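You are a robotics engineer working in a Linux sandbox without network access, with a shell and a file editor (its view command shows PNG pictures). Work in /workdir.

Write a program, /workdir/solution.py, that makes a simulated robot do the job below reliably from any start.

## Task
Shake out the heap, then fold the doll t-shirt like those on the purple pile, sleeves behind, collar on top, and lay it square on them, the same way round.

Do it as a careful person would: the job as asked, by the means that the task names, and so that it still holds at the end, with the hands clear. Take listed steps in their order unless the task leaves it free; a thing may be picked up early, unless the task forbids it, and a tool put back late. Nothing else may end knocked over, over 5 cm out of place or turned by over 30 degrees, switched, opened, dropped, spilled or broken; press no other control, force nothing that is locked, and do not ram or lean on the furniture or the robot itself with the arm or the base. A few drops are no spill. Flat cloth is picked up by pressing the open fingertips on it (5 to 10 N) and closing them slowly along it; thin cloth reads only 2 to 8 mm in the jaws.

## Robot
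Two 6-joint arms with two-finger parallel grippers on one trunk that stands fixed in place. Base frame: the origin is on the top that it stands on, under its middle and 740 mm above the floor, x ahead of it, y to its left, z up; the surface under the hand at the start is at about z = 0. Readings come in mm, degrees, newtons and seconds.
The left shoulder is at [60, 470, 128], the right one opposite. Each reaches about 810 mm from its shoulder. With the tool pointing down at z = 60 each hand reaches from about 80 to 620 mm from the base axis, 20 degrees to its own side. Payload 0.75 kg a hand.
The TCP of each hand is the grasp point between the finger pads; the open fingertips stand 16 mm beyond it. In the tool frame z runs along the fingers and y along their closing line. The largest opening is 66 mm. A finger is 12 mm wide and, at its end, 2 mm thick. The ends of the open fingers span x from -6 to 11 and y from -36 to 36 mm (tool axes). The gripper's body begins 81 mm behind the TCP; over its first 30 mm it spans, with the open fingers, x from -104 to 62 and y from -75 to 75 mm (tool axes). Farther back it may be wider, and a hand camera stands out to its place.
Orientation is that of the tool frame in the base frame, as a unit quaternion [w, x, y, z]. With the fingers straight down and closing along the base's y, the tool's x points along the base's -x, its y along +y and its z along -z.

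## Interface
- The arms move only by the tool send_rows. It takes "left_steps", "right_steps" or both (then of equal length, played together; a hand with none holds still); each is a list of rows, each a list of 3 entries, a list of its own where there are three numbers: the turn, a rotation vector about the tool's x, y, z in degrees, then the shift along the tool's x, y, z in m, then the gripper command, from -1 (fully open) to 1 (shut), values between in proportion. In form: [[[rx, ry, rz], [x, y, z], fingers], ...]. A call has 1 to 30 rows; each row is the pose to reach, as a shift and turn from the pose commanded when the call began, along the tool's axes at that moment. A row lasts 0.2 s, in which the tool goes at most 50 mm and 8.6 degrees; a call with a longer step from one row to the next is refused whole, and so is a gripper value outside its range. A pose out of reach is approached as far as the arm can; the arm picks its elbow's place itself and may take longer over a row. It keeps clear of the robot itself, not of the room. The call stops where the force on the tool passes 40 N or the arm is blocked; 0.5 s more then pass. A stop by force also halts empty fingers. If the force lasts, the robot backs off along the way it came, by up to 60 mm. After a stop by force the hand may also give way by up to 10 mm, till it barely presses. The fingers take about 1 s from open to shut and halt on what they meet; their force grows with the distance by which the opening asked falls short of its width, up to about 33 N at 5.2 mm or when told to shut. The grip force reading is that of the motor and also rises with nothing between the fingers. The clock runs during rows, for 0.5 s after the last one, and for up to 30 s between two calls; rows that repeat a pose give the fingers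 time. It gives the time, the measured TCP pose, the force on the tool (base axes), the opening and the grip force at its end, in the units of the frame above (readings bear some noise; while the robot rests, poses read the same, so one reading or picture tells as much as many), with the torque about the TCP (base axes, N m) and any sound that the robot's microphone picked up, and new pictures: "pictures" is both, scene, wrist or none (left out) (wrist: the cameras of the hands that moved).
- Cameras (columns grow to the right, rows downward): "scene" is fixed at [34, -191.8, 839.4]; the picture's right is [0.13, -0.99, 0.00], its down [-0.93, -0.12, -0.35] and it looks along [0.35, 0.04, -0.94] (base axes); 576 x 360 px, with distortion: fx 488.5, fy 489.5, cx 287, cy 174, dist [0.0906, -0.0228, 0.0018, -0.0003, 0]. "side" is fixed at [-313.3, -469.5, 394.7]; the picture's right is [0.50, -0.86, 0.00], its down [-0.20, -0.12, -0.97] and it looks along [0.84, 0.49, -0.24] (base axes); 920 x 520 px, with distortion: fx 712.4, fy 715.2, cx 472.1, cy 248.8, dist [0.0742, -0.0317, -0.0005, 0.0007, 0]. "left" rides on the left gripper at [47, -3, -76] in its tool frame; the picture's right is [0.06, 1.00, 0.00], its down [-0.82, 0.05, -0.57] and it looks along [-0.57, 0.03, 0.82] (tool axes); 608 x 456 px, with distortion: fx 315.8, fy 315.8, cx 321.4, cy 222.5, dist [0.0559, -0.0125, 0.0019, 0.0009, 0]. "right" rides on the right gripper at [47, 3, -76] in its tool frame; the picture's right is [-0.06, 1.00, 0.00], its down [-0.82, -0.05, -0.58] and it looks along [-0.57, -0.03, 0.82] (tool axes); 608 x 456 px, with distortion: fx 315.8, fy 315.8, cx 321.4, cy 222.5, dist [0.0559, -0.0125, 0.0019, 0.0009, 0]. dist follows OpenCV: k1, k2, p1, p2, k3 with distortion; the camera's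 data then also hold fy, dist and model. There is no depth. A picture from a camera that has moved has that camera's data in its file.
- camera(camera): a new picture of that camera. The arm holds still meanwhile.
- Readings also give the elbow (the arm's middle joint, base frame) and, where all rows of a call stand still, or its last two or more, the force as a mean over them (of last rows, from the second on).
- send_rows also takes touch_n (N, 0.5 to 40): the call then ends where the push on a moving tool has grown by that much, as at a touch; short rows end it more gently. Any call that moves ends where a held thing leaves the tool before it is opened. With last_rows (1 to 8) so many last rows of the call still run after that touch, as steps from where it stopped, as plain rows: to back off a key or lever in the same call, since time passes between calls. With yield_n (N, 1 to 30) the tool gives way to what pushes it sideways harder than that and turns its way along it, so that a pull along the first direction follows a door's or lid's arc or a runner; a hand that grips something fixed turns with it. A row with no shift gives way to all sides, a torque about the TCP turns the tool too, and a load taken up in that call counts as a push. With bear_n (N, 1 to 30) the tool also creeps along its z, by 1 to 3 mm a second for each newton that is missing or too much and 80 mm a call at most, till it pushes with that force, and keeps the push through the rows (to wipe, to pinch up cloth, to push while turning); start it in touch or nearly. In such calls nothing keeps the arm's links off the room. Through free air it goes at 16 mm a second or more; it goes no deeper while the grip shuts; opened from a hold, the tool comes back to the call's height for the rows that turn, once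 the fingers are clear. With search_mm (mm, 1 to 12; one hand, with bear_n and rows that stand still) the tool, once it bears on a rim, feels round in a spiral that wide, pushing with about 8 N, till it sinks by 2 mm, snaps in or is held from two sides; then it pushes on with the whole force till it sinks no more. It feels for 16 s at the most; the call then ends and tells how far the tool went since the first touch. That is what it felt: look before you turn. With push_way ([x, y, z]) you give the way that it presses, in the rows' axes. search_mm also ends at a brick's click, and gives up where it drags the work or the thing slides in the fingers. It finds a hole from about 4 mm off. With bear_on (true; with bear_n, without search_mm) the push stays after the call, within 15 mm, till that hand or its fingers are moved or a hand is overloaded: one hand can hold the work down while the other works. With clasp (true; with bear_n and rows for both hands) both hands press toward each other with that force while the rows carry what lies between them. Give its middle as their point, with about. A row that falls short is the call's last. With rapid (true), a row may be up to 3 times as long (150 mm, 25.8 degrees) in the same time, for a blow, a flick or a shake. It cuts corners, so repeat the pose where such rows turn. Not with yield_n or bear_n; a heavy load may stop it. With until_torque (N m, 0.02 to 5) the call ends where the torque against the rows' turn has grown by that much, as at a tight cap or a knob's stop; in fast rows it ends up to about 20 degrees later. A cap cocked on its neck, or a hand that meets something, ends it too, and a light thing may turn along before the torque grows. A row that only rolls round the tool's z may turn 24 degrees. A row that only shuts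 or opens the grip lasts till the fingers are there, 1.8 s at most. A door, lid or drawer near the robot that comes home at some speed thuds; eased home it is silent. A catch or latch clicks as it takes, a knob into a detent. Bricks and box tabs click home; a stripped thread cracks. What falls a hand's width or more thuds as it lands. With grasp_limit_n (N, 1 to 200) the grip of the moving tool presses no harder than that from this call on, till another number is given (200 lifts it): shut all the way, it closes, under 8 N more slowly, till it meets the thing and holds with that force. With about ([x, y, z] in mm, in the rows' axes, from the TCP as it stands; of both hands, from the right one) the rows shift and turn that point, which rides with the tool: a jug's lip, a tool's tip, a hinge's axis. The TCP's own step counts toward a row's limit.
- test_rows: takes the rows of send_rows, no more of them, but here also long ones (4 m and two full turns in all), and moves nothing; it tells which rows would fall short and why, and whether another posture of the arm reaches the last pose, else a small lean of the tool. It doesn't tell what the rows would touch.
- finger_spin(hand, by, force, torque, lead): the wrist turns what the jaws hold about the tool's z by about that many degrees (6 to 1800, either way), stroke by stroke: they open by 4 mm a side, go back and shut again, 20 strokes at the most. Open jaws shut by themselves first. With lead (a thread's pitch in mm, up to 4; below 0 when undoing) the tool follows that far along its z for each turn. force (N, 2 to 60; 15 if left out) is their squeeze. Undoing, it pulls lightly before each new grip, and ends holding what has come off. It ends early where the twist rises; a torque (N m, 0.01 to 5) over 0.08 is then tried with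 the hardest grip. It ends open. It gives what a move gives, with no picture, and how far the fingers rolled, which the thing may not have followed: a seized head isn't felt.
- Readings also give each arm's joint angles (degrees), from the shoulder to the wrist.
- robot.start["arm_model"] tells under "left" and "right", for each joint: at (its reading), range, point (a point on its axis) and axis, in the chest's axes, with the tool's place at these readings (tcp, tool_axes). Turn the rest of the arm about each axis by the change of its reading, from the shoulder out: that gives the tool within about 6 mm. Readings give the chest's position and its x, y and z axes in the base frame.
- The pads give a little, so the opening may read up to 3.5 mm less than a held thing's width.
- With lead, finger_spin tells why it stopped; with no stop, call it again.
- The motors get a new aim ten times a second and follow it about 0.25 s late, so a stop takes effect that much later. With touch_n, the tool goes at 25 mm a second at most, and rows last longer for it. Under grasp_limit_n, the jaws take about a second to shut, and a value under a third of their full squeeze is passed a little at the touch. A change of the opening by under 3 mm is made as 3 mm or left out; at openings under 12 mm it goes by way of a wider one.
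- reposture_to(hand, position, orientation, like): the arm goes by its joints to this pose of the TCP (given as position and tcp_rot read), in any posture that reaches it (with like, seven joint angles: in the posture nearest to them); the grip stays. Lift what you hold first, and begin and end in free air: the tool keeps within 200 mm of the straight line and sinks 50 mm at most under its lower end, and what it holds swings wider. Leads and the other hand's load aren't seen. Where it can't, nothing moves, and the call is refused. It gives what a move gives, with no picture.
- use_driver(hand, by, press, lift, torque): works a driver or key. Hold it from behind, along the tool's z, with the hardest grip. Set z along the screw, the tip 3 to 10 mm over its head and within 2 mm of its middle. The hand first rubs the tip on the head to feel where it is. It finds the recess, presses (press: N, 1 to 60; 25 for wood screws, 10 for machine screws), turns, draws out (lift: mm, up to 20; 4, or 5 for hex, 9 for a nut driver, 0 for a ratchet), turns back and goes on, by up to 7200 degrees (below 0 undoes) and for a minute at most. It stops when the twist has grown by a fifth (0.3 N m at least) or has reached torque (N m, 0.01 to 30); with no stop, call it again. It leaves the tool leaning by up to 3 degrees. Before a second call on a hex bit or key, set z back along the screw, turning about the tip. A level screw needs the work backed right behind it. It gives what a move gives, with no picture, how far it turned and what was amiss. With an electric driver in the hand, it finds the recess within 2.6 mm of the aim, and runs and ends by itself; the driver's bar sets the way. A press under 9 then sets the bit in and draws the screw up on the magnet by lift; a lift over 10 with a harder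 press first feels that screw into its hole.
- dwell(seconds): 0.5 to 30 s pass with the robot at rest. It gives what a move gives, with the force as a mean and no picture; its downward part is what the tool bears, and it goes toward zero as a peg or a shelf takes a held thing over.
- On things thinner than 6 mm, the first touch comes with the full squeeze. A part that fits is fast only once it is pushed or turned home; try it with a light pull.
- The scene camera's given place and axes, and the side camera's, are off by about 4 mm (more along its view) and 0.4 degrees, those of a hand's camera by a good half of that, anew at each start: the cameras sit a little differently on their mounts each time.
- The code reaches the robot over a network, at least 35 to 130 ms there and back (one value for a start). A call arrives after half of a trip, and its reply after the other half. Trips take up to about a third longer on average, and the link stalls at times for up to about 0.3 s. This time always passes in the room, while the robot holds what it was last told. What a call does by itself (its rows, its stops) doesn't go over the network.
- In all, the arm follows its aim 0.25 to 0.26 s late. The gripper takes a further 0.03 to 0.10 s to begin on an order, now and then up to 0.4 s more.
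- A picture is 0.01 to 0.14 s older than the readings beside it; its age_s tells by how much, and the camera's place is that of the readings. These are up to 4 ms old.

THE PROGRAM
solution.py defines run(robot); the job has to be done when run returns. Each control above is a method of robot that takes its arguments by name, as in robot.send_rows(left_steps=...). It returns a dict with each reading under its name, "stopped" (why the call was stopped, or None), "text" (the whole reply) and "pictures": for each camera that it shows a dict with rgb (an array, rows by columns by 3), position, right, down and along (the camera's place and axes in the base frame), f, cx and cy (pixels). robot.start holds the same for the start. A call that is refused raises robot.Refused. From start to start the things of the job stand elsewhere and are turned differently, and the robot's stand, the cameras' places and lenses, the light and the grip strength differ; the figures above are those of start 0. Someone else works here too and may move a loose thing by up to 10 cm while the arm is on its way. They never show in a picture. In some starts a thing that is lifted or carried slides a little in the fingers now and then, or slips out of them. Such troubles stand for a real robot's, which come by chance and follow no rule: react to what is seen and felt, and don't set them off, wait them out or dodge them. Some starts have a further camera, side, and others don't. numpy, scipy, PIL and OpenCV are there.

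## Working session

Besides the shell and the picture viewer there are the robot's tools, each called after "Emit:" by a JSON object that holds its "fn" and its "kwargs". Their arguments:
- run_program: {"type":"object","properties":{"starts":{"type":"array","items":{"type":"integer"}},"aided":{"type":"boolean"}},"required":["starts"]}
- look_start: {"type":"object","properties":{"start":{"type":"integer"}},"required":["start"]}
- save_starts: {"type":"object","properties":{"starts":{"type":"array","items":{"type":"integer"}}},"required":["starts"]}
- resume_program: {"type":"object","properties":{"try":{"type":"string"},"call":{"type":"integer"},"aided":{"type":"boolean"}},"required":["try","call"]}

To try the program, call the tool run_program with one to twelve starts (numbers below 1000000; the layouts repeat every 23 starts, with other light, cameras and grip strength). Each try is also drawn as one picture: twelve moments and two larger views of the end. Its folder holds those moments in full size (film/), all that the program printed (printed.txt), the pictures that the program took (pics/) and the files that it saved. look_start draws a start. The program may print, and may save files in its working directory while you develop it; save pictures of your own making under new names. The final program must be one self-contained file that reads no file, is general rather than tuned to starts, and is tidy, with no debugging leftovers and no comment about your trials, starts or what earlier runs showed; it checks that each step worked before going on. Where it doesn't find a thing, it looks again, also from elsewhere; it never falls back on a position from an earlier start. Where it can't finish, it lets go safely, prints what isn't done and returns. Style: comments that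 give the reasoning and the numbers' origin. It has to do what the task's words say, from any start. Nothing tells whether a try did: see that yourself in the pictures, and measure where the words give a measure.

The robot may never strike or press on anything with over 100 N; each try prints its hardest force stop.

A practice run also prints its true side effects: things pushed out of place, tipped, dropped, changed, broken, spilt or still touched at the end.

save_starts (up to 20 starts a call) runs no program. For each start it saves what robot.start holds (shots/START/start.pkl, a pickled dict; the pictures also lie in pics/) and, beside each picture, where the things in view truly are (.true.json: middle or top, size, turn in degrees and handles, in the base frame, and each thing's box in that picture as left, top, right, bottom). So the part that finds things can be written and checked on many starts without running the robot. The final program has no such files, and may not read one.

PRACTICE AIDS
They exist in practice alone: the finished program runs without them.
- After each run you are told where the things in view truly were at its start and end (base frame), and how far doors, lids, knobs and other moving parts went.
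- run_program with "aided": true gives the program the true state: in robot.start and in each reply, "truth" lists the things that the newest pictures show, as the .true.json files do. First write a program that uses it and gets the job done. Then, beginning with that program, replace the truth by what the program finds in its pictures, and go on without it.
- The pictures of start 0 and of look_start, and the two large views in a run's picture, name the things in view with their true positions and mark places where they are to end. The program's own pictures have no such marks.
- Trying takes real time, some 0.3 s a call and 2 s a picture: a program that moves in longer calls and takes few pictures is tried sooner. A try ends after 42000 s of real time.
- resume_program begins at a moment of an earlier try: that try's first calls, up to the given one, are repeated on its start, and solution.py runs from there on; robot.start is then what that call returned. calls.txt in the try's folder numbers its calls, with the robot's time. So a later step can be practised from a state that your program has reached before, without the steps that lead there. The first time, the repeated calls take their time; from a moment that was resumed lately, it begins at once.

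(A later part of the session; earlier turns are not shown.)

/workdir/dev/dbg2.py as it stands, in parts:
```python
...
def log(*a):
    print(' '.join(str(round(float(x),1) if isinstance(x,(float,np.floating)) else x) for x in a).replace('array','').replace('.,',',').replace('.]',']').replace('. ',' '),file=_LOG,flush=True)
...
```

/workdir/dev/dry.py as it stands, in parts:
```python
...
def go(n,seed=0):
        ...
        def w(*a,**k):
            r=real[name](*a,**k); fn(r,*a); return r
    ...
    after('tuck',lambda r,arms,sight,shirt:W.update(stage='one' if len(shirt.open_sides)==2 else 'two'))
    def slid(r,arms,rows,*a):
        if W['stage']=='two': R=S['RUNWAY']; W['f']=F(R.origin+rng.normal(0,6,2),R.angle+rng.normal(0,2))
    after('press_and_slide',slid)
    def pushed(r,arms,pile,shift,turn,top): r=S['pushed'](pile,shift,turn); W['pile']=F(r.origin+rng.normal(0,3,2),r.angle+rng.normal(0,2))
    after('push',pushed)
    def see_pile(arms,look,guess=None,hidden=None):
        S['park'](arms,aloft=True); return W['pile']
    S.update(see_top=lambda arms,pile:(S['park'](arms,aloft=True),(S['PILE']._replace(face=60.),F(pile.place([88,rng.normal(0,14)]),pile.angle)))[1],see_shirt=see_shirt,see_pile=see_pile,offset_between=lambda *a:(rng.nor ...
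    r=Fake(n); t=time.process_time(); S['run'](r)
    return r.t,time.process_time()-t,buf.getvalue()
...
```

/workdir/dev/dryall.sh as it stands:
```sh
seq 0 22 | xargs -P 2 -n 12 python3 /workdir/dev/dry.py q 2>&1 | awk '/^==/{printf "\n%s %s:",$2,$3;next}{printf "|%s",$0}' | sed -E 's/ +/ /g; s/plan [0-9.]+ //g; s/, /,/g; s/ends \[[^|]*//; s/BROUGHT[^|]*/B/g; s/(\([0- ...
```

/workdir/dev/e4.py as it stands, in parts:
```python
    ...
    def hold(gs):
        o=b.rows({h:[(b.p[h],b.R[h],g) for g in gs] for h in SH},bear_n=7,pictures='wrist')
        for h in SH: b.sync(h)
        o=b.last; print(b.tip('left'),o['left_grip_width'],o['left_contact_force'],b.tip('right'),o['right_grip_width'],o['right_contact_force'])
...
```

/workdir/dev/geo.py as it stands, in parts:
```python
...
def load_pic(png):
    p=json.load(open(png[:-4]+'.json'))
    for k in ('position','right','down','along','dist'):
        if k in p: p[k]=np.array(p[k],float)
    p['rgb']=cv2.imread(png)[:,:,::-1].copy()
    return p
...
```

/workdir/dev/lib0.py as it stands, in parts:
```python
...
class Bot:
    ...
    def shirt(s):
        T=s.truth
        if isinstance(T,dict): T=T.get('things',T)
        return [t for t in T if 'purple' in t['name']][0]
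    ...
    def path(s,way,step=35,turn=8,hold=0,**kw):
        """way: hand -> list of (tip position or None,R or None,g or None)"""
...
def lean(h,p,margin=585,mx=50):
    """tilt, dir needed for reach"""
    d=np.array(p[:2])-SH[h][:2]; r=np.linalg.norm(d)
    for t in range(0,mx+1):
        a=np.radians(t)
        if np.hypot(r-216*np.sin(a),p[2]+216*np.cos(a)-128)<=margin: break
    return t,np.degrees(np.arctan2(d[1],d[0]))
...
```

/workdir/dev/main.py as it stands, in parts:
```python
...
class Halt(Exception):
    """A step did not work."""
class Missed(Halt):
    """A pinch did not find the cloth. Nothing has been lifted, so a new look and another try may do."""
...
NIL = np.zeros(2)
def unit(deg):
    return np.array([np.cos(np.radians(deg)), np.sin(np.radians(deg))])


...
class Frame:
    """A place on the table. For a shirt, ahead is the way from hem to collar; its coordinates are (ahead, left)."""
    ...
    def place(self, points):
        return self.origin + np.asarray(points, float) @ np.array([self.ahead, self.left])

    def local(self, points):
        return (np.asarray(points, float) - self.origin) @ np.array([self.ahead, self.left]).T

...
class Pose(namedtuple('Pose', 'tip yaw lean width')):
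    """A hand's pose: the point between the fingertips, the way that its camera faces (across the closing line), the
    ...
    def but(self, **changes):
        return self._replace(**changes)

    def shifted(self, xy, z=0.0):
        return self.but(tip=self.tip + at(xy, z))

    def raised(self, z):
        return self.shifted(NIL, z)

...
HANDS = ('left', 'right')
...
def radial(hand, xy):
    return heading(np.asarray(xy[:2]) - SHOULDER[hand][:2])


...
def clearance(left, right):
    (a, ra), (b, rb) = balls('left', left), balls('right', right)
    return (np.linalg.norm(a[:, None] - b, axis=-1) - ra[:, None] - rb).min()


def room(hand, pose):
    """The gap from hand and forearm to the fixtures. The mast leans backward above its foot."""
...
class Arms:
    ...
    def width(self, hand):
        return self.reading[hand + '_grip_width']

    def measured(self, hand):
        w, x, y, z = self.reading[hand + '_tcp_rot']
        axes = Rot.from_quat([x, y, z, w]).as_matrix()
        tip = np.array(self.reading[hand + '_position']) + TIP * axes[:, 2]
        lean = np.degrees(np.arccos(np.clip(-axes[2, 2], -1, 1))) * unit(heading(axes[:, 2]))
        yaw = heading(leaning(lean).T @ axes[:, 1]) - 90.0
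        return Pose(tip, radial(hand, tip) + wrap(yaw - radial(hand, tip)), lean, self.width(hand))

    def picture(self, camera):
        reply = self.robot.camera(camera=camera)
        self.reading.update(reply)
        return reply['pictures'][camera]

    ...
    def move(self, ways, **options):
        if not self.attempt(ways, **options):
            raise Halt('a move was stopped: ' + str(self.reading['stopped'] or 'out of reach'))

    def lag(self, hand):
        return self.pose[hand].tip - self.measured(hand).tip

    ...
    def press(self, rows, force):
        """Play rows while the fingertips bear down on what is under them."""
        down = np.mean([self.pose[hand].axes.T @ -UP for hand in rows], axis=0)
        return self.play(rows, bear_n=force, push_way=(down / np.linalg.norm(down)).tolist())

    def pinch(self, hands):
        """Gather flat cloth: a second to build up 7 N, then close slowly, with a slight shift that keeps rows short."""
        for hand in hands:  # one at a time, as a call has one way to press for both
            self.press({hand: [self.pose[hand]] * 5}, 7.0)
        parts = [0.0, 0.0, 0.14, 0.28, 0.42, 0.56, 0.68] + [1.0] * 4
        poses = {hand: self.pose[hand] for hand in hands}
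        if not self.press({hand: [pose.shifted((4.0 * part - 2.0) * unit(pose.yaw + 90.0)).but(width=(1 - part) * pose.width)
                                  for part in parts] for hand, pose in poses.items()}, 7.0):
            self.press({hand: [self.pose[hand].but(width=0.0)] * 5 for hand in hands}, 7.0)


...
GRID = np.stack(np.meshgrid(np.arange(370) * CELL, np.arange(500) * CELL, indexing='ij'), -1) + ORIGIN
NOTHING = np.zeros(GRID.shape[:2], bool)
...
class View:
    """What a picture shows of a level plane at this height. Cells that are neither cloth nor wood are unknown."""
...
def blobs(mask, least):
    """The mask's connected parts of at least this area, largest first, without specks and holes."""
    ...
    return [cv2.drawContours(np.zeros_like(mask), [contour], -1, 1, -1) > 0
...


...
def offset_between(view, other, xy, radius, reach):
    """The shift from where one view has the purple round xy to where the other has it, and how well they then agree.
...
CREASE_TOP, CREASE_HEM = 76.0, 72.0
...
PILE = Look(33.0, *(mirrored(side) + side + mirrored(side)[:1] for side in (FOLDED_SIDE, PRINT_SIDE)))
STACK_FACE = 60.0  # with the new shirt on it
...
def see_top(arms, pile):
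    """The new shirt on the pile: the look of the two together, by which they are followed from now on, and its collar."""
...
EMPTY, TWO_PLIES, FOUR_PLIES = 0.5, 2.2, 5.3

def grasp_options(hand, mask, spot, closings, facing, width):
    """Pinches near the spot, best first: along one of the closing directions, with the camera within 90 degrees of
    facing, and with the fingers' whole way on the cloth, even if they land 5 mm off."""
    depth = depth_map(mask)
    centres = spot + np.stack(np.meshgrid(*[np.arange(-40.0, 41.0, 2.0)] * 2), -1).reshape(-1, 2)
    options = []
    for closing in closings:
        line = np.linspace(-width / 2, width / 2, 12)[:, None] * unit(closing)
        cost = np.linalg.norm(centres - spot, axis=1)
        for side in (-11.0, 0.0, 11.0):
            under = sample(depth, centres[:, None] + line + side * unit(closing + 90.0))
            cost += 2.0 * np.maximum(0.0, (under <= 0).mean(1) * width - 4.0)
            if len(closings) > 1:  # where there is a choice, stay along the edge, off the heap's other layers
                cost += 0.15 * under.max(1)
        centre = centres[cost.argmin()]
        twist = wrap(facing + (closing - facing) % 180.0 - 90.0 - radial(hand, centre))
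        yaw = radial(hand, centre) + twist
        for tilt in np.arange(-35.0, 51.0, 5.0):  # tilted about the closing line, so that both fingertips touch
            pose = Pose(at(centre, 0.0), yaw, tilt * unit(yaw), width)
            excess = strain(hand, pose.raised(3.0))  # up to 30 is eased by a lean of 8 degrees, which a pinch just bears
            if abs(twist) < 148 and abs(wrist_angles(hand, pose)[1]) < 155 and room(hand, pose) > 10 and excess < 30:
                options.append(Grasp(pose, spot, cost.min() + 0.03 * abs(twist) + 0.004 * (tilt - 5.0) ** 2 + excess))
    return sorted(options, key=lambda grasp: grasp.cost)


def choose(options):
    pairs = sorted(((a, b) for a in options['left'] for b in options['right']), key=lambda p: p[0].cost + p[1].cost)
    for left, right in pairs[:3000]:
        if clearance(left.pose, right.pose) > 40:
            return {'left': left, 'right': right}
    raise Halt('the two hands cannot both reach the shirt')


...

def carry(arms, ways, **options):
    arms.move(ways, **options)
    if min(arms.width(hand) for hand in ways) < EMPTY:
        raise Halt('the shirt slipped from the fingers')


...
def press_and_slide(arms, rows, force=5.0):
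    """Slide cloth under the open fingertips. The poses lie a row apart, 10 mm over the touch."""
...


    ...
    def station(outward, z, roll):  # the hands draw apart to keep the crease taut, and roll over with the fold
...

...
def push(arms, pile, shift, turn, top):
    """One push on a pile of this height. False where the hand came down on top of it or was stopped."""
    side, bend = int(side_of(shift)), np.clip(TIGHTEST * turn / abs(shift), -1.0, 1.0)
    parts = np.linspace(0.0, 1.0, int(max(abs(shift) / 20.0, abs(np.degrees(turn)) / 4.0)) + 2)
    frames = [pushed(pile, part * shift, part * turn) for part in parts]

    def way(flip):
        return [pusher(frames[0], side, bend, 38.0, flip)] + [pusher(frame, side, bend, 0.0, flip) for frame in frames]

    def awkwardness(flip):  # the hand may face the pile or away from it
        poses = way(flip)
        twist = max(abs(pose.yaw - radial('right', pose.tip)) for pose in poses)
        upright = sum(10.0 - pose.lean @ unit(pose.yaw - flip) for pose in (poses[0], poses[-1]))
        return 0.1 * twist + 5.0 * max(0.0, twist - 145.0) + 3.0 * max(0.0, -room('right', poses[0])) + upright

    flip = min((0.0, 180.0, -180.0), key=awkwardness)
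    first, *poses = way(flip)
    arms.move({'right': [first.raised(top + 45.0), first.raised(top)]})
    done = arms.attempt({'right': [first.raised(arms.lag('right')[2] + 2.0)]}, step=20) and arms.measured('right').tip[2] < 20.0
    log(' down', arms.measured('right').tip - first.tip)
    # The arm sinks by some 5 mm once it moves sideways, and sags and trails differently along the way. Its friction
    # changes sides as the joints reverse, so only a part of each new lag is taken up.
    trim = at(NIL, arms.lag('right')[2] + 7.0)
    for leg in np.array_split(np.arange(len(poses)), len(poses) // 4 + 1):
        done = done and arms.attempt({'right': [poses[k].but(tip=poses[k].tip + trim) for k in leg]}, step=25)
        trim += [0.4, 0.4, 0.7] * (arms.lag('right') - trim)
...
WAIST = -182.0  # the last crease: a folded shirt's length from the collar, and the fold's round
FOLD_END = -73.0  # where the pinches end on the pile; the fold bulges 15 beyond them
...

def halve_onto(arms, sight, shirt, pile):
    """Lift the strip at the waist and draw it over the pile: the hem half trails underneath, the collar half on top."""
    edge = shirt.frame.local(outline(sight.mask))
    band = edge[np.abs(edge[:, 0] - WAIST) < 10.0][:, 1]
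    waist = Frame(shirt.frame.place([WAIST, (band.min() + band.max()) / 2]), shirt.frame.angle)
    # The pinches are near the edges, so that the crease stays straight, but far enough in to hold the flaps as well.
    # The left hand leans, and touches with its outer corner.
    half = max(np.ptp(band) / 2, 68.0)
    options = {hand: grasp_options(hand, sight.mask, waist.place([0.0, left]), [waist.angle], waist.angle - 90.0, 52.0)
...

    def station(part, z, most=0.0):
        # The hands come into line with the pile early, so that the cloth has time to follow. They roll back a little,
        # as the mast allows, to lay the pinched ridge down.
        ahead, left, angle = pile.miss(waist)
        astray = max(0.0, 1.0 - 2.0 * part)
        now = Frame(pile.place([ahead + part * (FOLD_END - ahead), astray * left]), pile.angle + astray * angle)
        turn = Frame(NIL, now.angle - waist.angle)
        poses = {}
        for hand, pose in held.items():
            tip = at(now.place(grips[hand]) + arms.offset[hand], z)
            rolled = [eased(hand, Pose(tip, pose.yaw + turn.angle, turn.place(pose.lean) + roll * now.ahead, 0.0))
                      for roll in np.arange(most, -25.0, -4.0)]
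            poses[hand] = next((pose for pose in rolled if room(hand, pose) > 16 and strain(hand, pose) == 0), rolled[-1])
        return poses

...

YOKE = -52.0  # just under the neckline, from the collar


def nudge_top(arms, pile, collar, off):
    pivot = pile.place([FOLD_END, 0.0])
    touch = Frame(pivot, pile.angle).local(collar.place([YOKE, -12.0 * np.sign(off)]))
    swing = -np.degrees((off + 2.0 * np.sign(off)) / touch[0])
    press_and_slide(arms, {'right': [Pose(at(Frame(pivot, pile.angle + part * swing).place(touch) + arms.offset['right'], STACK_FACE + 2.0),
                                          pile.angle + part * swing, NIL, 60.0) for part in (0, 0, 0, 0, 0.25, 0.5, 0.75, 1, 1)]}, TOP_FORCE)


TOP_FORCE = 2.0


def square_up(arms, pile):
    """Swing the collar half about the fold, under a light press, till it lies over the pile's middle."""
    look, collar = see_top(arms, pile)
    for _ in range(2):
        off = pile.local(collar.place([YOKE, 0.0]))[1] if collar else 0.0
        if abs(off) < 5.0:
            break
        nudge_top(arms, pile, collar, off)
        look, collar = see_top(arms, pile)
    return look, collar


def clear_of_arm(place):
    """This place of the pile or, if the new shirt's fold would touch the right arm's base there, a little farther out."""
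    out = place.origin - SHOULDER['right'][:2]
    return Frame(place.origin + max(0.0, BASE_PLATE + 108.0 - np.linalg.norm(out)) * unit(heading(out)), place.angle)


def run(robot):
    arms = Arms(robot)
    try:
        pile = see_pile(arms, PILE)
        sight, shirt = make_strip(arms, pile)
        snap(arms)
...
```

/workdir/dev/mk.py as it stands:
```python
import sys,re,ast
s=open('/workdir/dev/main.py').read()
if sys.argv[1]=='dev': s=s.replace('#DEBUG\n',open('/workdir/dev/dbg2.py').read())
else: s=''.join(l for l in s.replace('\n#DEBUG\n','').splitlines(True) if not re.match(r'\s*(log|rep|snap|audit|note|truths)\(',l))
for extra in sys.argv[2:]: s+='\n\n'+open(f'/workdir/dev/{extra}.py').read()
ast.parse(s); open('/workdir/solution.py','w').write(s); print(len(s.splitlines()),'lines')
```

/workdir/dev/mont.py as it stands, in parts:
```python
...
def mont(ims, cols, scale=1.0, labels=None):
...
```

```bash
cd /workdir && python3 - <<'E'
import glob,sys
sys.path.insert(0,'dev')
from geo import *; from mont import mont
ims=[];lab=[]
for s in (105,143,141,146,140,147):
    d=f'runs/037_start{s}/pics'
    r=sorted(glob.glob(d+'/*_right.png'))
    ims.append(cv2.imread(r[-1])); lab.append(f'{s} {r[-1][-13:-4]}')
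cv2.imwrite('view/a.png',mont(ims,3,0.7,lab))
E
```

```text
(no output)
```

View /workdir/view/a.png

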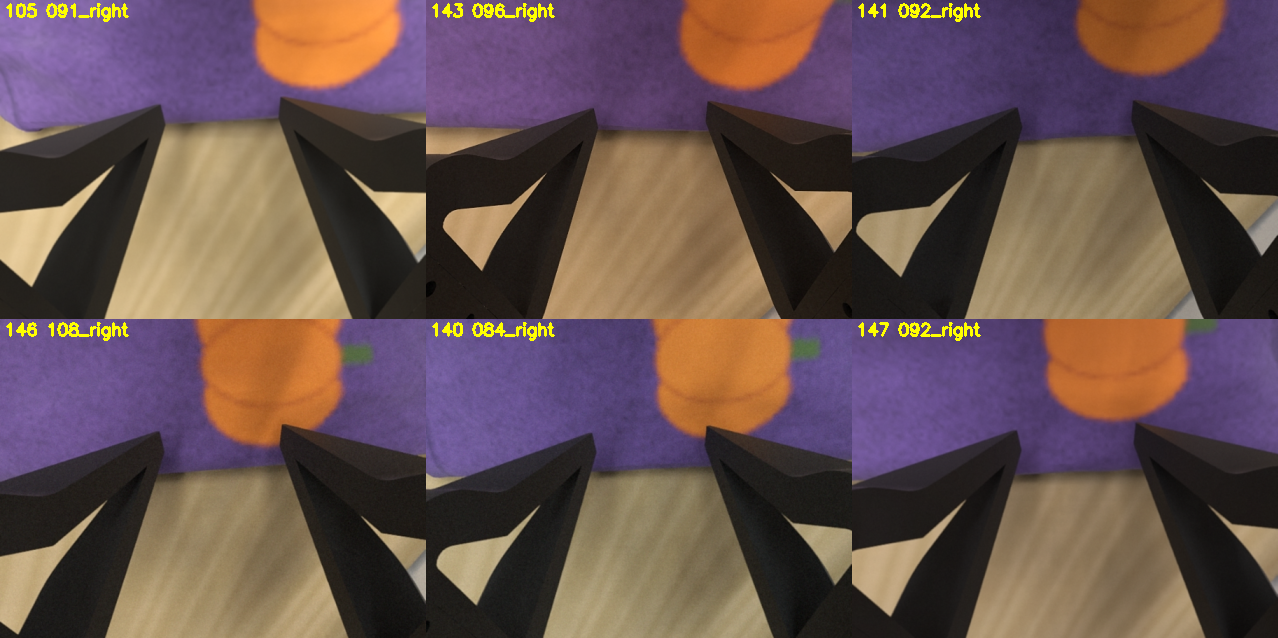

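```bash
cd /workdir && cat > dev/waist.py <<'E'
"""waist.py run... : tilt, pinch readings and end readings at the waist"""
import sys,glob,re,numpy as np
for run in sys.argv[1:]:
  for d in sorted(glob.glob(f'/workdir/runs/{run}_start*')):
    L=open(d+'/log.txt').read().split('\n'); b=[i for i,l in enumerate(L) if l.startswith(' band')]
    if not b: continue
    b=b[-1]; g=max(i for i in range(b) if L[i].startswith(' grasp')); n=lambda s:[float(x) for x in re.findall(r'-?\d+\.?\d*',s)]
    G=n(L[g]); tl=np.hypot(G[3],G[4]); tr=np.hypot(G[8],G[9])
    pin=[re.findall(r'\| (\w) \[[^\]]*?(-?\d+)\] .*?w=([\d.]+)',l) for l in L[g:b] if l.startswith('pinch')]
    at=[[n(l)[3],n(l)[7]] for l in L[b:] if l.startswith('  at')]
    B=n(L[b]); print(d[-3:],f'tilt {tl:.0f}/{tr:.0f} w {B[1]-B[0]:.0f} grips {B[2:]}',' ; '.join(' '.join(f'{h}z{z}w{w}' for h,z,w in p) for p in pin),'L',[a[0] for a in at],'R',[a[1] for a in at])
E
python3 dev/waist.py 036 037
```

```text
106 tilt 40/15 w 136 grips [2.0, 41.0, 3.0, -48.0] lz10w8.2 rz6w8.0 L [7.2, 5.0, 5.0, 5.0, 5.2] R [7.5, 7.5, 7.5, 7.5, 7.5]
111 tilt 40/10 w 141 grips [0.0, 43.0, 5.0, -48.0] lz13w6.1 rz5w6.8 L [6.1, 6.1, 6.1, 5.8, 6.5] R [6.5, 6.5, 6.5, 6.5, 6.8]
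117 tilt 40/15 w 134 grips [-5.0, 23.0, 2.0, -45.0] lz9w3.5 rz3w8.0 ; lz9w3.5 ; lz9w4.2 L [3.8, 3.8, 3.8, 3.8, 4.2] R [7.3, 7.3, 7.3, 7.3, 7.3]
120 tilt 40/15 w 135 grips [1.0, 40.0, 4.0, -45.0] lz10w6.7 rz6w6.5 L [6.5, 6.5, 6.5, 6.5, 6.7] R [6.3, 6.3, 6.3, 6.3, 6.3]
123 tilt 40/15 w 139 grips [4.0, 36.0, 3.0, -45.0] lz9w4.4 rz4w7.3 ; lz9w7.7 L [7.2, 7.2, 7.2, 7.2, 7.3] R [7.0, 7.0, 7.0, 6.9, 7.0]
124 tilt 40/15 w 132 grips [-2.0, 41.0, 6.0, -45.0] lz12w7.4 rz1w6.6 L [6.9, 6.9, 7.0, 7.2, 7.7] R [6.2, 6.2, 6.2, 6.4, 6.4]
131 tilt 35/15 w 149 grips [-1.0, 46.0, 5.0, -52.0] lz8w6.8 rz6w8.2 L [3.4, 3.4, 3.4, 3.4, 3.4] R [7.9, 7.9, 7.9, 7.9, 8.0]
132 tilt 40/16 w 137 grips [7.0, 43.0, 4.0, -44.0] lz12w6.5 rz3w6.5 L [3.8, 3.8, 3.8, 3.6, 3.8] R [6.3, 6.3, 6.3, 6.3, 6.3]
136 tilt 40/15 w 139 grips [-7.0, 41.0, 6.0, -48.0] lz17w6.3 rz6w8.4 L [2.9, 2.9, 2.9, 3.0, 3.0] R [7.8, 7.8, 7.8, 7.8, 7.9]
137 tilt 40/15 w 133 grips [1.0, 36.0, 5.0, -45.0] lz6w7.4 rz4w8.1 L [6.8, 6.8, 6.8, 6.8, 7.1] R [7.4, 7.4, 7.4, 7.1, 7.4]
138 tilt 40/10 w 143 grips [3.0, 41.0, 3.0, -50.0] lz4w6.8 rz5w8.0 L [6.6, 6.6, 6.6, 6.6, 6.6] R [7.7, 7.7, 7.7, 7.5, 7.7]
139 tilt 40/15 w 137 grips [4.0, 40.0, 2.0, -45.0] lz8w7.3 rz1w6.7 L [6.4, 6.4, 6.4, 6.3, 6.6] R [6.5, 6.5, 6.5, 6.5, 6.6]
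105 tilt 39/15 w 124 grips [-3.0, 37.0, 5.0, -43.0] lz16w7.3 rz1w5.6 L [7.0, 7.0, 7.0, 7.0, 7.3] R [5.6, 5.6, 5.6, 5.6, 5.6]
128 tilt 40/15 w 140 grips [-6.0, 27.0, 8.0, -46.0] lz14w4.8 rz1w7.6 ; lz14w3.6 ; lz14w4.2 L [4.2, 4.2, 4.2, 4.2, 4.2] R [7.2, 7.2, 7.2, 7.2, 7.2]
129 tilt 34/25 w 137 grips [6.0, 38.0, 2.0, -46.0] lz10w8.2 rz8w6.6 L [7.0, 7.0, 7.0, 7.5, 7.7] R [6.5, 6.5, 6.5, 6.5, 6.5]
130 tilt 40/15 w 132 grips [-9.0, 35.0, 2.0, -46.0] lz18w6.1 rz5w7.2 L [4.6, 4.6, 4.6, 4.6, 4.6] R [6.8, 6.8, 6.8, 6.8, 6.8]
140 tilt 40/15 w 142 grips [2.0, 40.0, 5.0, -48.0] lz10w6.1 rz3w6.8 L [4.4, 4.4, 4.4, 4.4, 4.4] R [6.8, 6.8, 6.8, 6.8, 6.8]
141 tilt 40/4 w 148 grips [0.0, 41.0, 5.0, -50.0] lz2w7.7 rz0w6.3 L [4.2, 4.2, 4.2, 4.2, 4.2] R [5.9, 5.9, 5.9, 5.9, 5.9]
143 tilt 40/15 w 134 grips [5.0, 38.0, 4.0, -44.0] lz10w6.2 rz6w7.0 L [6.1, 6.1, 6.1, 6.1, 6.2] R [6.7, 6.7, 6.8, 6.7, 6.7]
144 tilt 39/10 w 147 grips [-2.0, 41.0, 5.0, -51.0] lz5w6.5 rz5w7.8 L [4.0, 4.0, 4.0, 4.0, 4.0] R [7.6, 7.3, 7.3, 7.3, 7.6]
146 tilt 40/16 w 135 grips [7.0, 27.0, 7.0, -44.0] lz10w4.8 rz4w5.8 ; lz11w2.9 ; lz11w7.7 L [7.2, 7.2, 7.2, 7.2, 7.2] R [5.8, 5.8, 5.8, 5.8, 5.8]
147 tilt 40/15 w 139 grips [-1.0, 41.0, 7.0, -46.0] lz11w7.4 rz1w7.4 L [7.0, 7.0, 7.0, 7.4, 7.4] R [7.0, 7.0, 7.0, 7.0, 7.0]
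148 tilt 40/15 w 138 grips [8.0, 37.0, 1.0, -48.0] lz6w5.3 rz9w7.8 L [3.4, 3.4, 3.4, 3.4, 3.4] R [7.6, 7.6, 7.6, 7.6, 7.7]
157 tilt 40/15 w 141 grips [-2.0, 38.0, 3.0, -45.0] lz14w6.3 rz6w7.3 L [6.3, 6.3, 6.3, 6.3, 6.6] R [7.0, 7.0, 7.0, 7.0, 7.0]
```

```bash
cd /workdir && python3 - <<'E'
s=open('dev/main.py').read()
def rep(a,b,n=1):
    global s
    assert s.count(a)==n,(a,s.count(a)); s=s.replace(a,b)
rep('''        """Gather flat cloth: a second to build up 7 N, then close slowly, with a slight shift that keeps rows short."""
        for hand in hands:  # one at a time, as a call has one way to press for both
            self.press({hand: [self.pose[hand]] * 5}, 7.0)
''','''        """Gather the cloth under the pressing fingertips: close slowly, with a slight shift that keeps the rows short."""
''')
rep('''def grasp_options(hand, mask, spot, closings, facing, width):''','''def grasp_options(hand, mask, spot, closings, facing, width, tilts=range(-35, 51, 5)):''')
rep('''        for tilt in np.arange(-35.0, 51.0, 5.0):  # tilted''','''        for tilt in tilts:  # tilted''')
a=s.index('def choose(options):'); b=s.index('def carry(arms, ways')
s=s[:a]+'''def choose(options, gap=40.0):
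    pairs = sorted(((a, b) for a in options['left'] for b in options['right']), key=lambda p: p[0].cost + p[1].cost)
    for left, right in pairs[:3000]:
        if clearance(left.pose, right.pose) > gap:
            return {'left': left, 'right': right}
    raise Halt('the two hands cannot both reach the shirt')


def set_down(arms, aims):
    """Bring the open fingertips onto the cloth at their aims, and give them a second to build up 7 N."""
    arms.move({hand: [aim.raised(18.0)] for hand, aim in aims.items()})
    arms.move({hand: [aim.shifted(np.clip(arms.lag(hand), -12, 12), 10.0)] for hand, aim in aims.items()})
    for hand in aims:  # one at a time, as a call has one way to press for both
        arms.press({hand: [arms.pose[hand]] * 5}, 7.0)


def step_over(arms, aims):
    """Lift the fingers off the cloth and set them down at new aims."""
    opened = {hand: arms.pose[hand].but(width=aim.width) for hand, aim in aims.items()}
    arms.move({hand: [opened[hand].raised(10.0), opened[hand].raised(30.0), aim.raised(30.0)] for hand, aim in aims.items()})
    set_down(arms, aims)


def touch(arms, sight, grasps, height=0.0):
    """Set both hands down for their grasps, aiming by their own cameras. Returns the aims."""
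    log(' grasp', [(hand, g.pose.tip[:2], round(g.pose.yaw), g.pose.lean) for hand, g in grasps.items()])
    arms.move({hand: [grasp.pose.raised(95.0), grasp.pose.raised(35.0 + height)] for hand, grasp in grasps.items()})
    aims = {}
    for hand, (pose, _, _) in grasps.items():
        if pose.lean @ unit(pose.yaw) < 27.0:  # tilted more, the camera looks too flat, and the last offset serves
            offset, match = offset_between(sight.view, View(arms.picture(hand), sight.view.height), pose.tip, 60.0, 24.0)
            log(' offset', hand, offset, match * 100)
            if match < 0.6:
                raise Missed('the shirt is no longer where it was seen')
            arms.offset[hand] = offset
        # Under the press the soft arm slides outward and along its lean.
        aims[hand] = pose.shifted(arms.offset[hand] - 2.0 * unit(radial(hand, pose.tip)) - 0.1 * pose.lean, height)
    set_down(arms, aims)
    return aims


def gather(arms, aims, plies, nudges):
    """Pinch, and again, wider and nudged, where a hand holds too little. Returns where on the map the hands hold."""
    for enough, last in ((plies, False), (plies, False), (EMPTY, True)):
        arms.pinch(aims)
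        rep(arms, 'pinch', aims)
        aims = {hand: aim.shifted(nudges[hand]).but(width=aim.width + 6.0) for hand, aim in aims.items() if arms.width(hand) < enough}
        if not aims:
            return {hand: arms.measured(hand).tip[:2] - arms.offset[hand] for hand in HANDS}
        if not last:
            step_over(arms, aims)
    raise Missed('the fingers closed empty')


def take(arms, sight, options):
    """Pinch front and back of the shirt with both hands. A second try goes toward the edge, where the two join."""
    grasps, nudges = choose(options), {}
    for hand, (pose, spot, _) in grasps.items():
        closing = unit(pose.yaw + 90.0)
        nudges[hand] = np.clip((spot - pose.tip[:2]) @ closing, -5.0, 5.0) * closing
    return gather(arms, touch(arms, sight, grasps), TWO_PLIES, nudges)


'''+s[b:]
a=s.index('def halve_onto('); b=s.index('    def station(part, z, most=0.0):')
s=s[:a]+'''def waist_marks(view, waist, side):
    """How far ahead of the waist the print begins, and how far left of it this side's edge is; NaN for what is not seen."""
    near = (np.abs(waist.local(GRID)) < 125.0).all(-1)
    mark, cloth = (waist.local(GRID[np.any([NOTHING] + blobs(mask & near, 150.0), axis=0)]) for mask in (view.orange, view.cloth))
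    band = side * cloth[np.abs(cloth[:, 0]) < 12.0, 1]
    return np.array([mark[:, 0].min() if len(mark) else np.nan, side * band.max() if len(band) else np.nan])


def take_waist(arms, sight, shirt):
    """Pinch body and flap near both ends of the last crease. Returns the waist's frame and the pinches' places in it."""
    rough, sides = Frame(shirt.frame.place([WAIST, 0.0]), shirt.frame.angle), dict(zip(HANDS, (1, -1)))
    edges = [waist_marks(sight.view, rough, side)[1] for side in sides.values()]
    waist, half = Frame(rough.place([0.0, np.mean(edges)]), rough.angle), max(np.ptp(edges) / 2, 68.0)
    # Near the edges the crease stays straight, but much nearer the flaps slip out. The hands are so close together that
    # they lean apart, and they touch with their fingers' outer corners.
    grasps = choose({hand: grasp_options(hand, sight.mask, waist.place([0.0, sides[hand] * (half - inset)]), [waist.angle],
                                         waist.angle - 90.0, 52.0, tilts)
                     for hand, inset, tilts in (('left', 27.0, range(30, 46, 5)), ('right', 22.0, range(-35, -19, 5)))}, 28.0)
    aims = touch(arms, sight, grasps, 8.0)
    # A crease that is 10 mm askew turns the hem half by 10 degrees, and a leaning hand is off by up to 20 mm. While its
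    # fingertips press, the cloth is known to be level with them, and its camera tells within 3 mm where on it they are.
    for last in (False, False, True):
        astray = {}
        for hand, side in sides.items():
            view = View(arms.picture(hand), arms.measured(hand).tip[2])
            shift = waist_marks(view, waist, side) - waist_marks(sight.view, waist, side)
            log(' gauge', hand, shift, 'was', Frame(NIL, waist.angle).local(arms.offset[hand]), 'at', waist.local(arms.measured(hand).tip[:2]) - shift, arms.measured(hand).tip[2])
            if not (np.abs(shift) < 45.0).all():
                raise Missed('the shirt is no longer where it was seen')
            arms.offset[hand] = Frame(NIL, waist.angle).place(shift)
            miss = grasps[hand].pose.tip[:2] + arms.offset[hand] - arms.measured(hand).tip[:2]
            if np.linalg.norm(miss) > 4.5 and not last:
                astray[hand] = aims[hand] = aims[hand].shifted(miss)
        if not astray:
            break
        step_over(arms, astray)
    grips = gather(arms, aims, FOUR_PLIES, {hand: -5.0 * side * waist.left for hand, side in sides.items()})
    log(' band', -np.ptp(edges) / 2, np.ptp(edges) / 2, 'grips', waist.local(grips['left']), waist.local(grips['right']), 'mid', np.mean(edges))
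    return waist, {hand: waist.local(grip) for hand, grip in grips.items()}


def halve_onto(arms, sight, shirt, pile):
    """Lift the strip at the waist and draw it over the pile: the hem half trails underneath, the collar half on top."""
    waist, grips = take_waist(arms, sight, shirt)
    held = dict(arms.pose)

'''+s[b:]
a=s.index('YOKE = -52.0'); b=s.index('def clear_of_arm')
s=s[:a]+'''YOKE = -52.0  # just under the neckline, from the collar


def overhang(pile, look, collar):
    """How far left of the pile's middle the new shirt's shoulders are centred. A shoulder that does not stand out
    beyond the pile's side cannot be told from it, and is reckoned from the collar."""
    across = look.rim[look.rim[:, 0] > -10.0, 1]
    middle = pile.local(collar.place([YOKE, 0.0]))[1] if collar else 0.0
    ends = [(side * across).max() for side in (1, -1)]
    left, right = (end if end > 87.0 else min(end, side * middle + CREASE_TOP) for end, side in zip(ends, (1, -1)))
    return (left - right) / 2


def swing_top(arms, pile, off):
    """Swing the new shirt about its fold by this much at the yoke. Under 4 N all its plies follow, and the pile stays."""
    pivot = pile.place([FOLD_END, 0.0])
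    spot = np.array([85.0 + YOKE - FOLD_END, off - 12.0 * np.sign(off)])
    swing = -np.degrees((off + 2.0 * np.sign(off)) / spot[0])  # the soft arm trails by 2 mm
    frames = [Frame(pivot, pile.angle + part * swing) for part in (0, 0, 0, 0, 0.25, 0.5, 0.75, 1, 1)]
    press_and_slide(arms, {'right': [Pose(at(frame.place(spot) + arms.offset['right'], STACK_FACE + 2.0), frame.angle, NIL, 60.0)
                                     for frame in frames]}, 4.0)


def square_up(arms, pile):
    """Swing the new shirt till its shoulders lie over the pile's."""
    look, collar = see_top(arms, pile)
    for _ in range(2):
        off = overhang(pile, look, collar)
        log('OVER', off)
        if abs(off) < 7.0:
            break
        swing_top(arms, pile, off)
        look, collar = see_top(arms, pile)
    return look, collar


'''+s[b:]
open('dev/main.py','w').write(s)
d=open('dev/dry.py').read()
d=d.replace("    S.update(see_top=","    S['waist_marks']=lambda view,waist,side: real['waist_marks'](view,waist,side)*[0,1] if isinstance(view,V) else np.array([0,side*75.])+rng.normal(0,4,2)\n    S.update(see_top=").replace("(S['PILE']._replace(face=60.),","(S['PILE']._replace(face=60.,rim=np.array(S['PILE'].rim)),")
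open('dev/dry.py','w').write(d)
E
python3 dev/mk.py dev && python3 dev/dry.py v 0 | tail -50
```

```text
1176 lines
  e [0 0 2] 0.6
  e [0 0 1] 0.6
   tilt -27.5 flip 0.0
  off [-0 -2 -0] with [-1 -5] 0.0
  plan 292.0 [(1, 163, 15)]
 down [0 0 2]
  e [0 0 7] 0.6
  e [0 0 2] 0.6
  e [0 0 1] 0.6
   tilt 10.0 flip 0.0
  off [-0 -6  1] with [-1 -4] 0.2
BROUGHT 1.0 [-0 -6  1] 142.6
 grasp [('left', ([468, -27]), -63, ([ 13, -27])), ('right', ([ 515, -120]), -63, ([-9, 18]))]
 offset right [4 0] 100.0
 gauge left [-3 -5] was [-4 -8] at [-1 51] 2.0
 gauge right [-2  2] was [ 3 -1] at [  3 -61] 2.0
   NEAR 12.3 [466 -32  -5] [ 512 -119   38]
   NEAR 16.2 [466 -32  -5] [ 512 -119   26]
   NEAR 19.8 [466 -32  -5] [ 512 -119   18]
   NEAR 19.8 [466 -32  -5] [ 512 -119   18]
 gauge left [-4 -2] was [-3 -5] at [-0 48] 2.0
 gauge right [-1  4] was [-2  2] at [ -1 -56] 2.0
pinch t=158.0 | l [467 -31   2] e=[0 0 7] w=6 | r [ 514 -118    2] e=[0 0 7] w=6
 band -76.5 76.5 grips [ 2 48] [  1 -56] mid 1.6
  at [(([ 0, -0, -0]), 6), (([-0, -0, -0]), 6)]
  at [(([ 0, -0, -0]), 6), (([ 0, -0, -0]), 6)]
  at [(([ 0, -0, -0]), 6), (([ 0, -0, -0]), 6)]
MID [52  4  0] 4.0
  at [(([-0,  0, -0]), 6), (([ 0,  0, -0]), 6)]
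  at [(([-0,  0, -0]), 6), (([ 0,  0, -0]), 6)]
 force [-0  1  0] [ 64  37   0  36   0 109  63]
dragged t=166.2 | l [ 158 -189   55] e=[0 0 0] w=6 | r [ 213 -287   55] e=[0 0 0] w=6
 roll [8, 8] ends [([-71,  55]), ([-72, -63])]
OVER 3.0
  plan 612.2 [(3, 162, -36), (3, 133, 31)]
 down [0 0 2]
  e [0 0 7] 0.6
  e [0 0 2] 0.6
  e [0 0 1] 0.6
   tilt 10.0 flip 180.0
  off [-1  1 -0] with [-2  3] 0.0
  plan 291.8 [(3, 134, 31)]
 down [0 0 2]
  e [0 0 7] 0.6
  e [0 0 2] 0.6
  e [0 0 1] 0.6
   tilt 10.0 flip 180.0
  off [ 3  6 -2] with [-2  2] 0.2
BROUGHT 1.0 [ 3  6 -2] 201.6
```

```bash
cd /workdir && python3 - <<'E'
s=open('dev/main.py').read()
a=s.index('    for last in (False, False, True):\n        astray = {}'); b=s.index('    grips = gather(arms, aims, FOUR_PLIES')
s=s[:a]+'''    for last in (False, False, True):
        misses = {}
        for hand, side in sides.items():
            picture, tip = arms.picture(hand), arms.measured(hand).tip
            place = waist_marks(sight.view, waist, side) - waist_marks(View(picture, tip[2]), Frame(tip[:2], waist.angle), side)
            misses[hand] = grasps[hand].pose.tip[:2] - waist.place(place)
            log(' gauge', hand, 'at', place, 'offset', waist.local(tip[:2]) - place, 'was', Frame(NIL, waist.angle).local(arms.offset[hand]), tip[2])
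            if not np.linalg.norm(misses[hand]) < 45.0:
                raise Missed('the shirt is no longer where it was seen')
            arms.offset[hand] = tip[:2] - waist.place(place)
        if last or max(np.linalg.norm(miss) for miss in misses.values()) < 5.0:
            break
        aims = {hand: aim.shifted(misses[hand]) for hand, aim in aims.items()}
        step_over(arms, aims)
'''+s[b:]
s=s.replace('''def waist_marks(view, waist, side):
    """How far ahead of the waist the print begins, and how far left of it this side's edge is; NaN for what is not seen."""
    near = (np.abs(waist.local(GRID)) < 125.0).all(-1)
    mark, cloth = (waist.local(GRID''','''def waist_marks(view, frame, side):
    """From a place on the waist, how far ahead the print begins and how far left this side's edge is; NaN if unseen."""
    near = (np.abs(frame.local(GRID)) < 125.0).all(-1)
    mark, cloth = (frame.local(GRID''')
open('dev/main.py','w').write(s)
d=open('dev/dry.py').read()
d=d.replace("np.array([0,side*75.])+rng.normal(0,4,2)","np.array([0,side*25.])+rng.normal(0,4,2)")
open('dev/dry.py','w').write(d)
E
python3 dev/mk.py dev && cat > dev/gauge.py <<'E'
import sys,glob,re
sys.path.insert(0,'/workdir/dev')
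from geo import *
from fake import S
F=S['Frame']; n=lambda s:[float(x) for x in re.findall(r'-?\d+\.?\d*',s)]
for d in sorted(glob.glob(f'/workdir/runs/{sys.argv[1]}_start*')):
    L=open(d+'/log.txt').read().split('\n'); b=[i for i,l in enumerate(L) if l.startswith(' band')][-1]
    ly=n([l for l in L[:b] if l.startswith('lying')][-1]); sh=F(ly[:2],ly[8]); off=n([l for l in L[:b] if l.startswith(' offset right')][-1])
    side=sorted(glob.glob(d+'/pics/*_scene.png')); r=sorted(glob.glob(d+'/pics/*_right.png'))
    # the strip's picture: last scene picture before the PILE looks of the fetch
    k=max(i for i,l in enumerate(L[:b]) if l.startswith('lying')); np_=sum(1 for l in L[:k+1] if l.startswith(('LOOK','PILE')))
    sc=load_pic(side[np_]); w=F(sh.place([-182,0]),sh.angle); v=S['View'](sc,5.); pic=load_pic(r[-1]); wv=S['View'](pic,5.)
    ms=S['waist_marks'](v,w,-1); mw=S['waist_marks'](wv,w,-1)
    print(d[-3:],'scene',ms.round(1),S['waist_marks'](v,w,1)[1].round(1),'landmark offset',(mw-ms).round(),'logged',F((0,0),w.angle).local(off[:2]).round())
E
python3 dev/gauge.py 037
```

```text
1175 lines
105 scene [ 10. -70.] 55.1 landmark offset [4. 8.] logged [ 6. 11.]
128 scene [  9. -69.] 71.1 landmark offset [-9. -3.] logged [-5. -2.]
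129 scene [  6. -74.] 63.7 landmark offset [-17.   7.] logged [-10.  10.]
130 scene [ 15. -74.] 58.0 landmark offset [-0.  7.] logged [2. 8.]
140 scene [ 10. -68.] 73.2 landmark offset [-5. -7.] logged [-2. -5.]
141 scene [  8. -74.] 74.6 landmark offset [-5. -4.] logged [-1. -2.]
143 scene [ 16. -72.] 61.0 landmark offset [0. 3.] logged [2. 4.]
144 scene [  9. -76.] 70.7 landmark offset [-6. -3.] logged [-4. -0.]
146 scene [  5. -69.] 66.5 landmark offset [-14. -13.] logged [-12. -12.]
147 scene [  7. -75.] 63.4 landmark offset [-22.  -6.] logged [-18.  -4.]
148 scene [ 12. -68.] 69.0 landmark offset [2. 0.] logged [3. 1.]
157 scene [ 11. -73.] 68.0 landmark offset [-3.  6.] logged [-3.  8.]
```

```bash
cd /workdir && sh dev/dryall.sh | grep -o -E "^[0-9]+ [0-9]+:|NEAR[^|]*|ROOM[^|]*|STRAIN[^|]*|ROLL[^|]*|HALT[^|]*|roll [^|]*" | tr '\n' ' ' | sed -E 's/ ([0-9]+ [0-9]+:)/\n\1/g' | cut -c1-200; cp dev/main.py dev/main_038.py
```

```text
12 195: roll 7,9 
13 217: roll 8,8 
14 226: roll 8,8 
15 224: roll 6,10 
16 217: NEAR 13.8 315 -45 18  462 -138 96 roll 8,8 
17 228: roll 8,8 
18 196: roll 8,8 
19 223: roll 6,8  ROOM right 22.9  501 -636 130 113.9  12 -27 ROOM right 22.9  501 -636 70 113.9  12 -27 ROOM right 7.8  494 -621 11 113.9  12 -27 ROOM right 2.5  475 -586 14 111.7  5 -12 ROOM right 2
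20 257: roll 3,8 
21 193: roll 8,10 
22 207: NEAR 19.6 474 -16 -5  494 -111 18 roll 8,4 
0 204: NEAR 19.7 329 -48 18  472 -150 99 roll 7,8 
1 219: roll 8,8 
2 201: roll 8,8 
3 197: roll 8,9 
4 233: NEAR 19.3 253 -87 18  396 -195 82 roll 6,8 
5 197: roll 4,8 
6 206: roll 5,10 
7 216: roll 2,8 
8 227: NEAR 19.5 477 -40 -5  520 -129 18 roll 5,8 
9 214: roll 8,8 
10 201: roll 4,8 
11 212: roll 8,6  
```

```bash
cd /workdir && python3 dev/dry.py v 19 | grep -E "plan|ROOM|off \[|BROUGHT|tilt|OVER" | cut -c1-150
```

```text
  plan 752.3 [(1, 136, 20), (1, 205, -19)]
   tilt -15.0 flip 0.0
  off [-2  0  1] with [2 1] 0.0
  plan 352.7 [(1, 206, -20)]
   tilt 10.0 flip -180.0
  off [ 4 -2  2] with [2 1] -0.4
BROUGHT 1.0 [-2 -2  2] 142.4
OVER -10.5
OVER 0.6
  plan 478.5 [(3, 339, -3)]
   tilt 10.0 flip 180.0
  off [ -6 -31   2] with [  5 -26] 0.0
  plan 715.9 [(1, 30, -2)]
   ROOM right 22.9 [ 501 -636  130] 113.9 [ 12 -27]
   ROOM right 22.9 [ 501 -636   70] 113.9 [ 12 -27]
   ROOM right 7.8 [ 494 -621   11] 113.9 [ 12 -27]
   tilt -30.0 flip 0.0
   ROOM right 2.5 [ 475 -586   14] 111.7 [  5 -12]
   ROOM right 2.5 [ 475 -586  122] 111.7 [  5 -12]
  off [ -7 -16  -2] with [  1 -19] -1.3
BROUGHT 1.0 [ -7 -16  -2] 221.6
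```

```bash
cd /workdir && grep -h -E "ROOM|NEAR|STRAIN|ROLL" runs/03[67]_start*/log.txt | cut -c1-90 | sort | awk '{k=$1" "$2; n[k]++; if($1=="NEAR"){k="NEAR"; if(!(k in m)||$2<m[k]){m[k]=$2;l[k]=$0}} else if($3>m[k]){m[k]=$3;l[k]=$0}} END{for(k in l)print n[k],l[k]}'; grep -h "ROOM right" runs/03[267]_start*/log.txt | cut -c1-70 | sort -k3 -n -r | head
```

```text
    NEAR 8.1 [296 -71  25] [ 443 -148   98]
3    STRAIN left 4.0 [473 -20  -1] -63.6 [ 18 -36]
   ROOM right 1.4 [ 381 -494  124] 78.7 [ 5 25]
   ROOM right 1.4 [ 381 -494   16] 78.7 [ 5 25]
```

```bash
cd /workdir && python3 - <<'E'
s=open('dev/main.py').read()
a='''    first, *poses = way(flip)
'''
assert s.count(a)==1
s=s.replace(a,a+'''    if room('right', first.raised(top)) < -5.0:  # the hand's model is that much on the safe side
        return False
''').replace('''False where the hand came down on top of it or was stopped."""''','''False where the hand has no room, came down on top of it or was stopped."""''')
open('dev/main.py','w').write(s)
d=open('dev/dry.py').read()
d=d.replace("np.array([0,side*25.])+rng.normal(0,4,2)","np.array([0,side*75.-W['f'].local(waist.origin)[1]])+rng.normal(0,4,2)")
open('dev/dry.py','w').write(d)
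E
python3 dev/mk.py dev && cp dev/main.py dev/main_038.py && python3 dev/dry.py q 19 3 | cut -c1-120
```

```text
1177 lines
== 19 209 s cpu 3
  plan 752.3 [(1, 136, 20), (1, 205, -19)]
  plan 352.7 [(1, 206, -20)]
BROUGHT 1.0 [-2 -2  2] 142.4
 roll [6, 8] ends [([-72,  61]), ([-70, -66])]
  plan 478.5 [(3, 339, -3)]
BROUGHT 1.0 [-2 -5  2] 207.6
== 3 197 s cpu 3
  plan 436.8 [(1, 258, 18)]
BROUGHT 1.0 [-8 -4  0] 129.8
   NEAR 15.8 [466 -26  -5] [ 518 -103   18]
 roll [8, 9] ends [([-70,  52]), ([-73, -66])]
  plan 537.7 [(3, 172, -31), (3, 82, 12)]
  plan 233.4 [(3, 93, 14)]
BROUGHT 1.0 [7 0 3] 195.6
```

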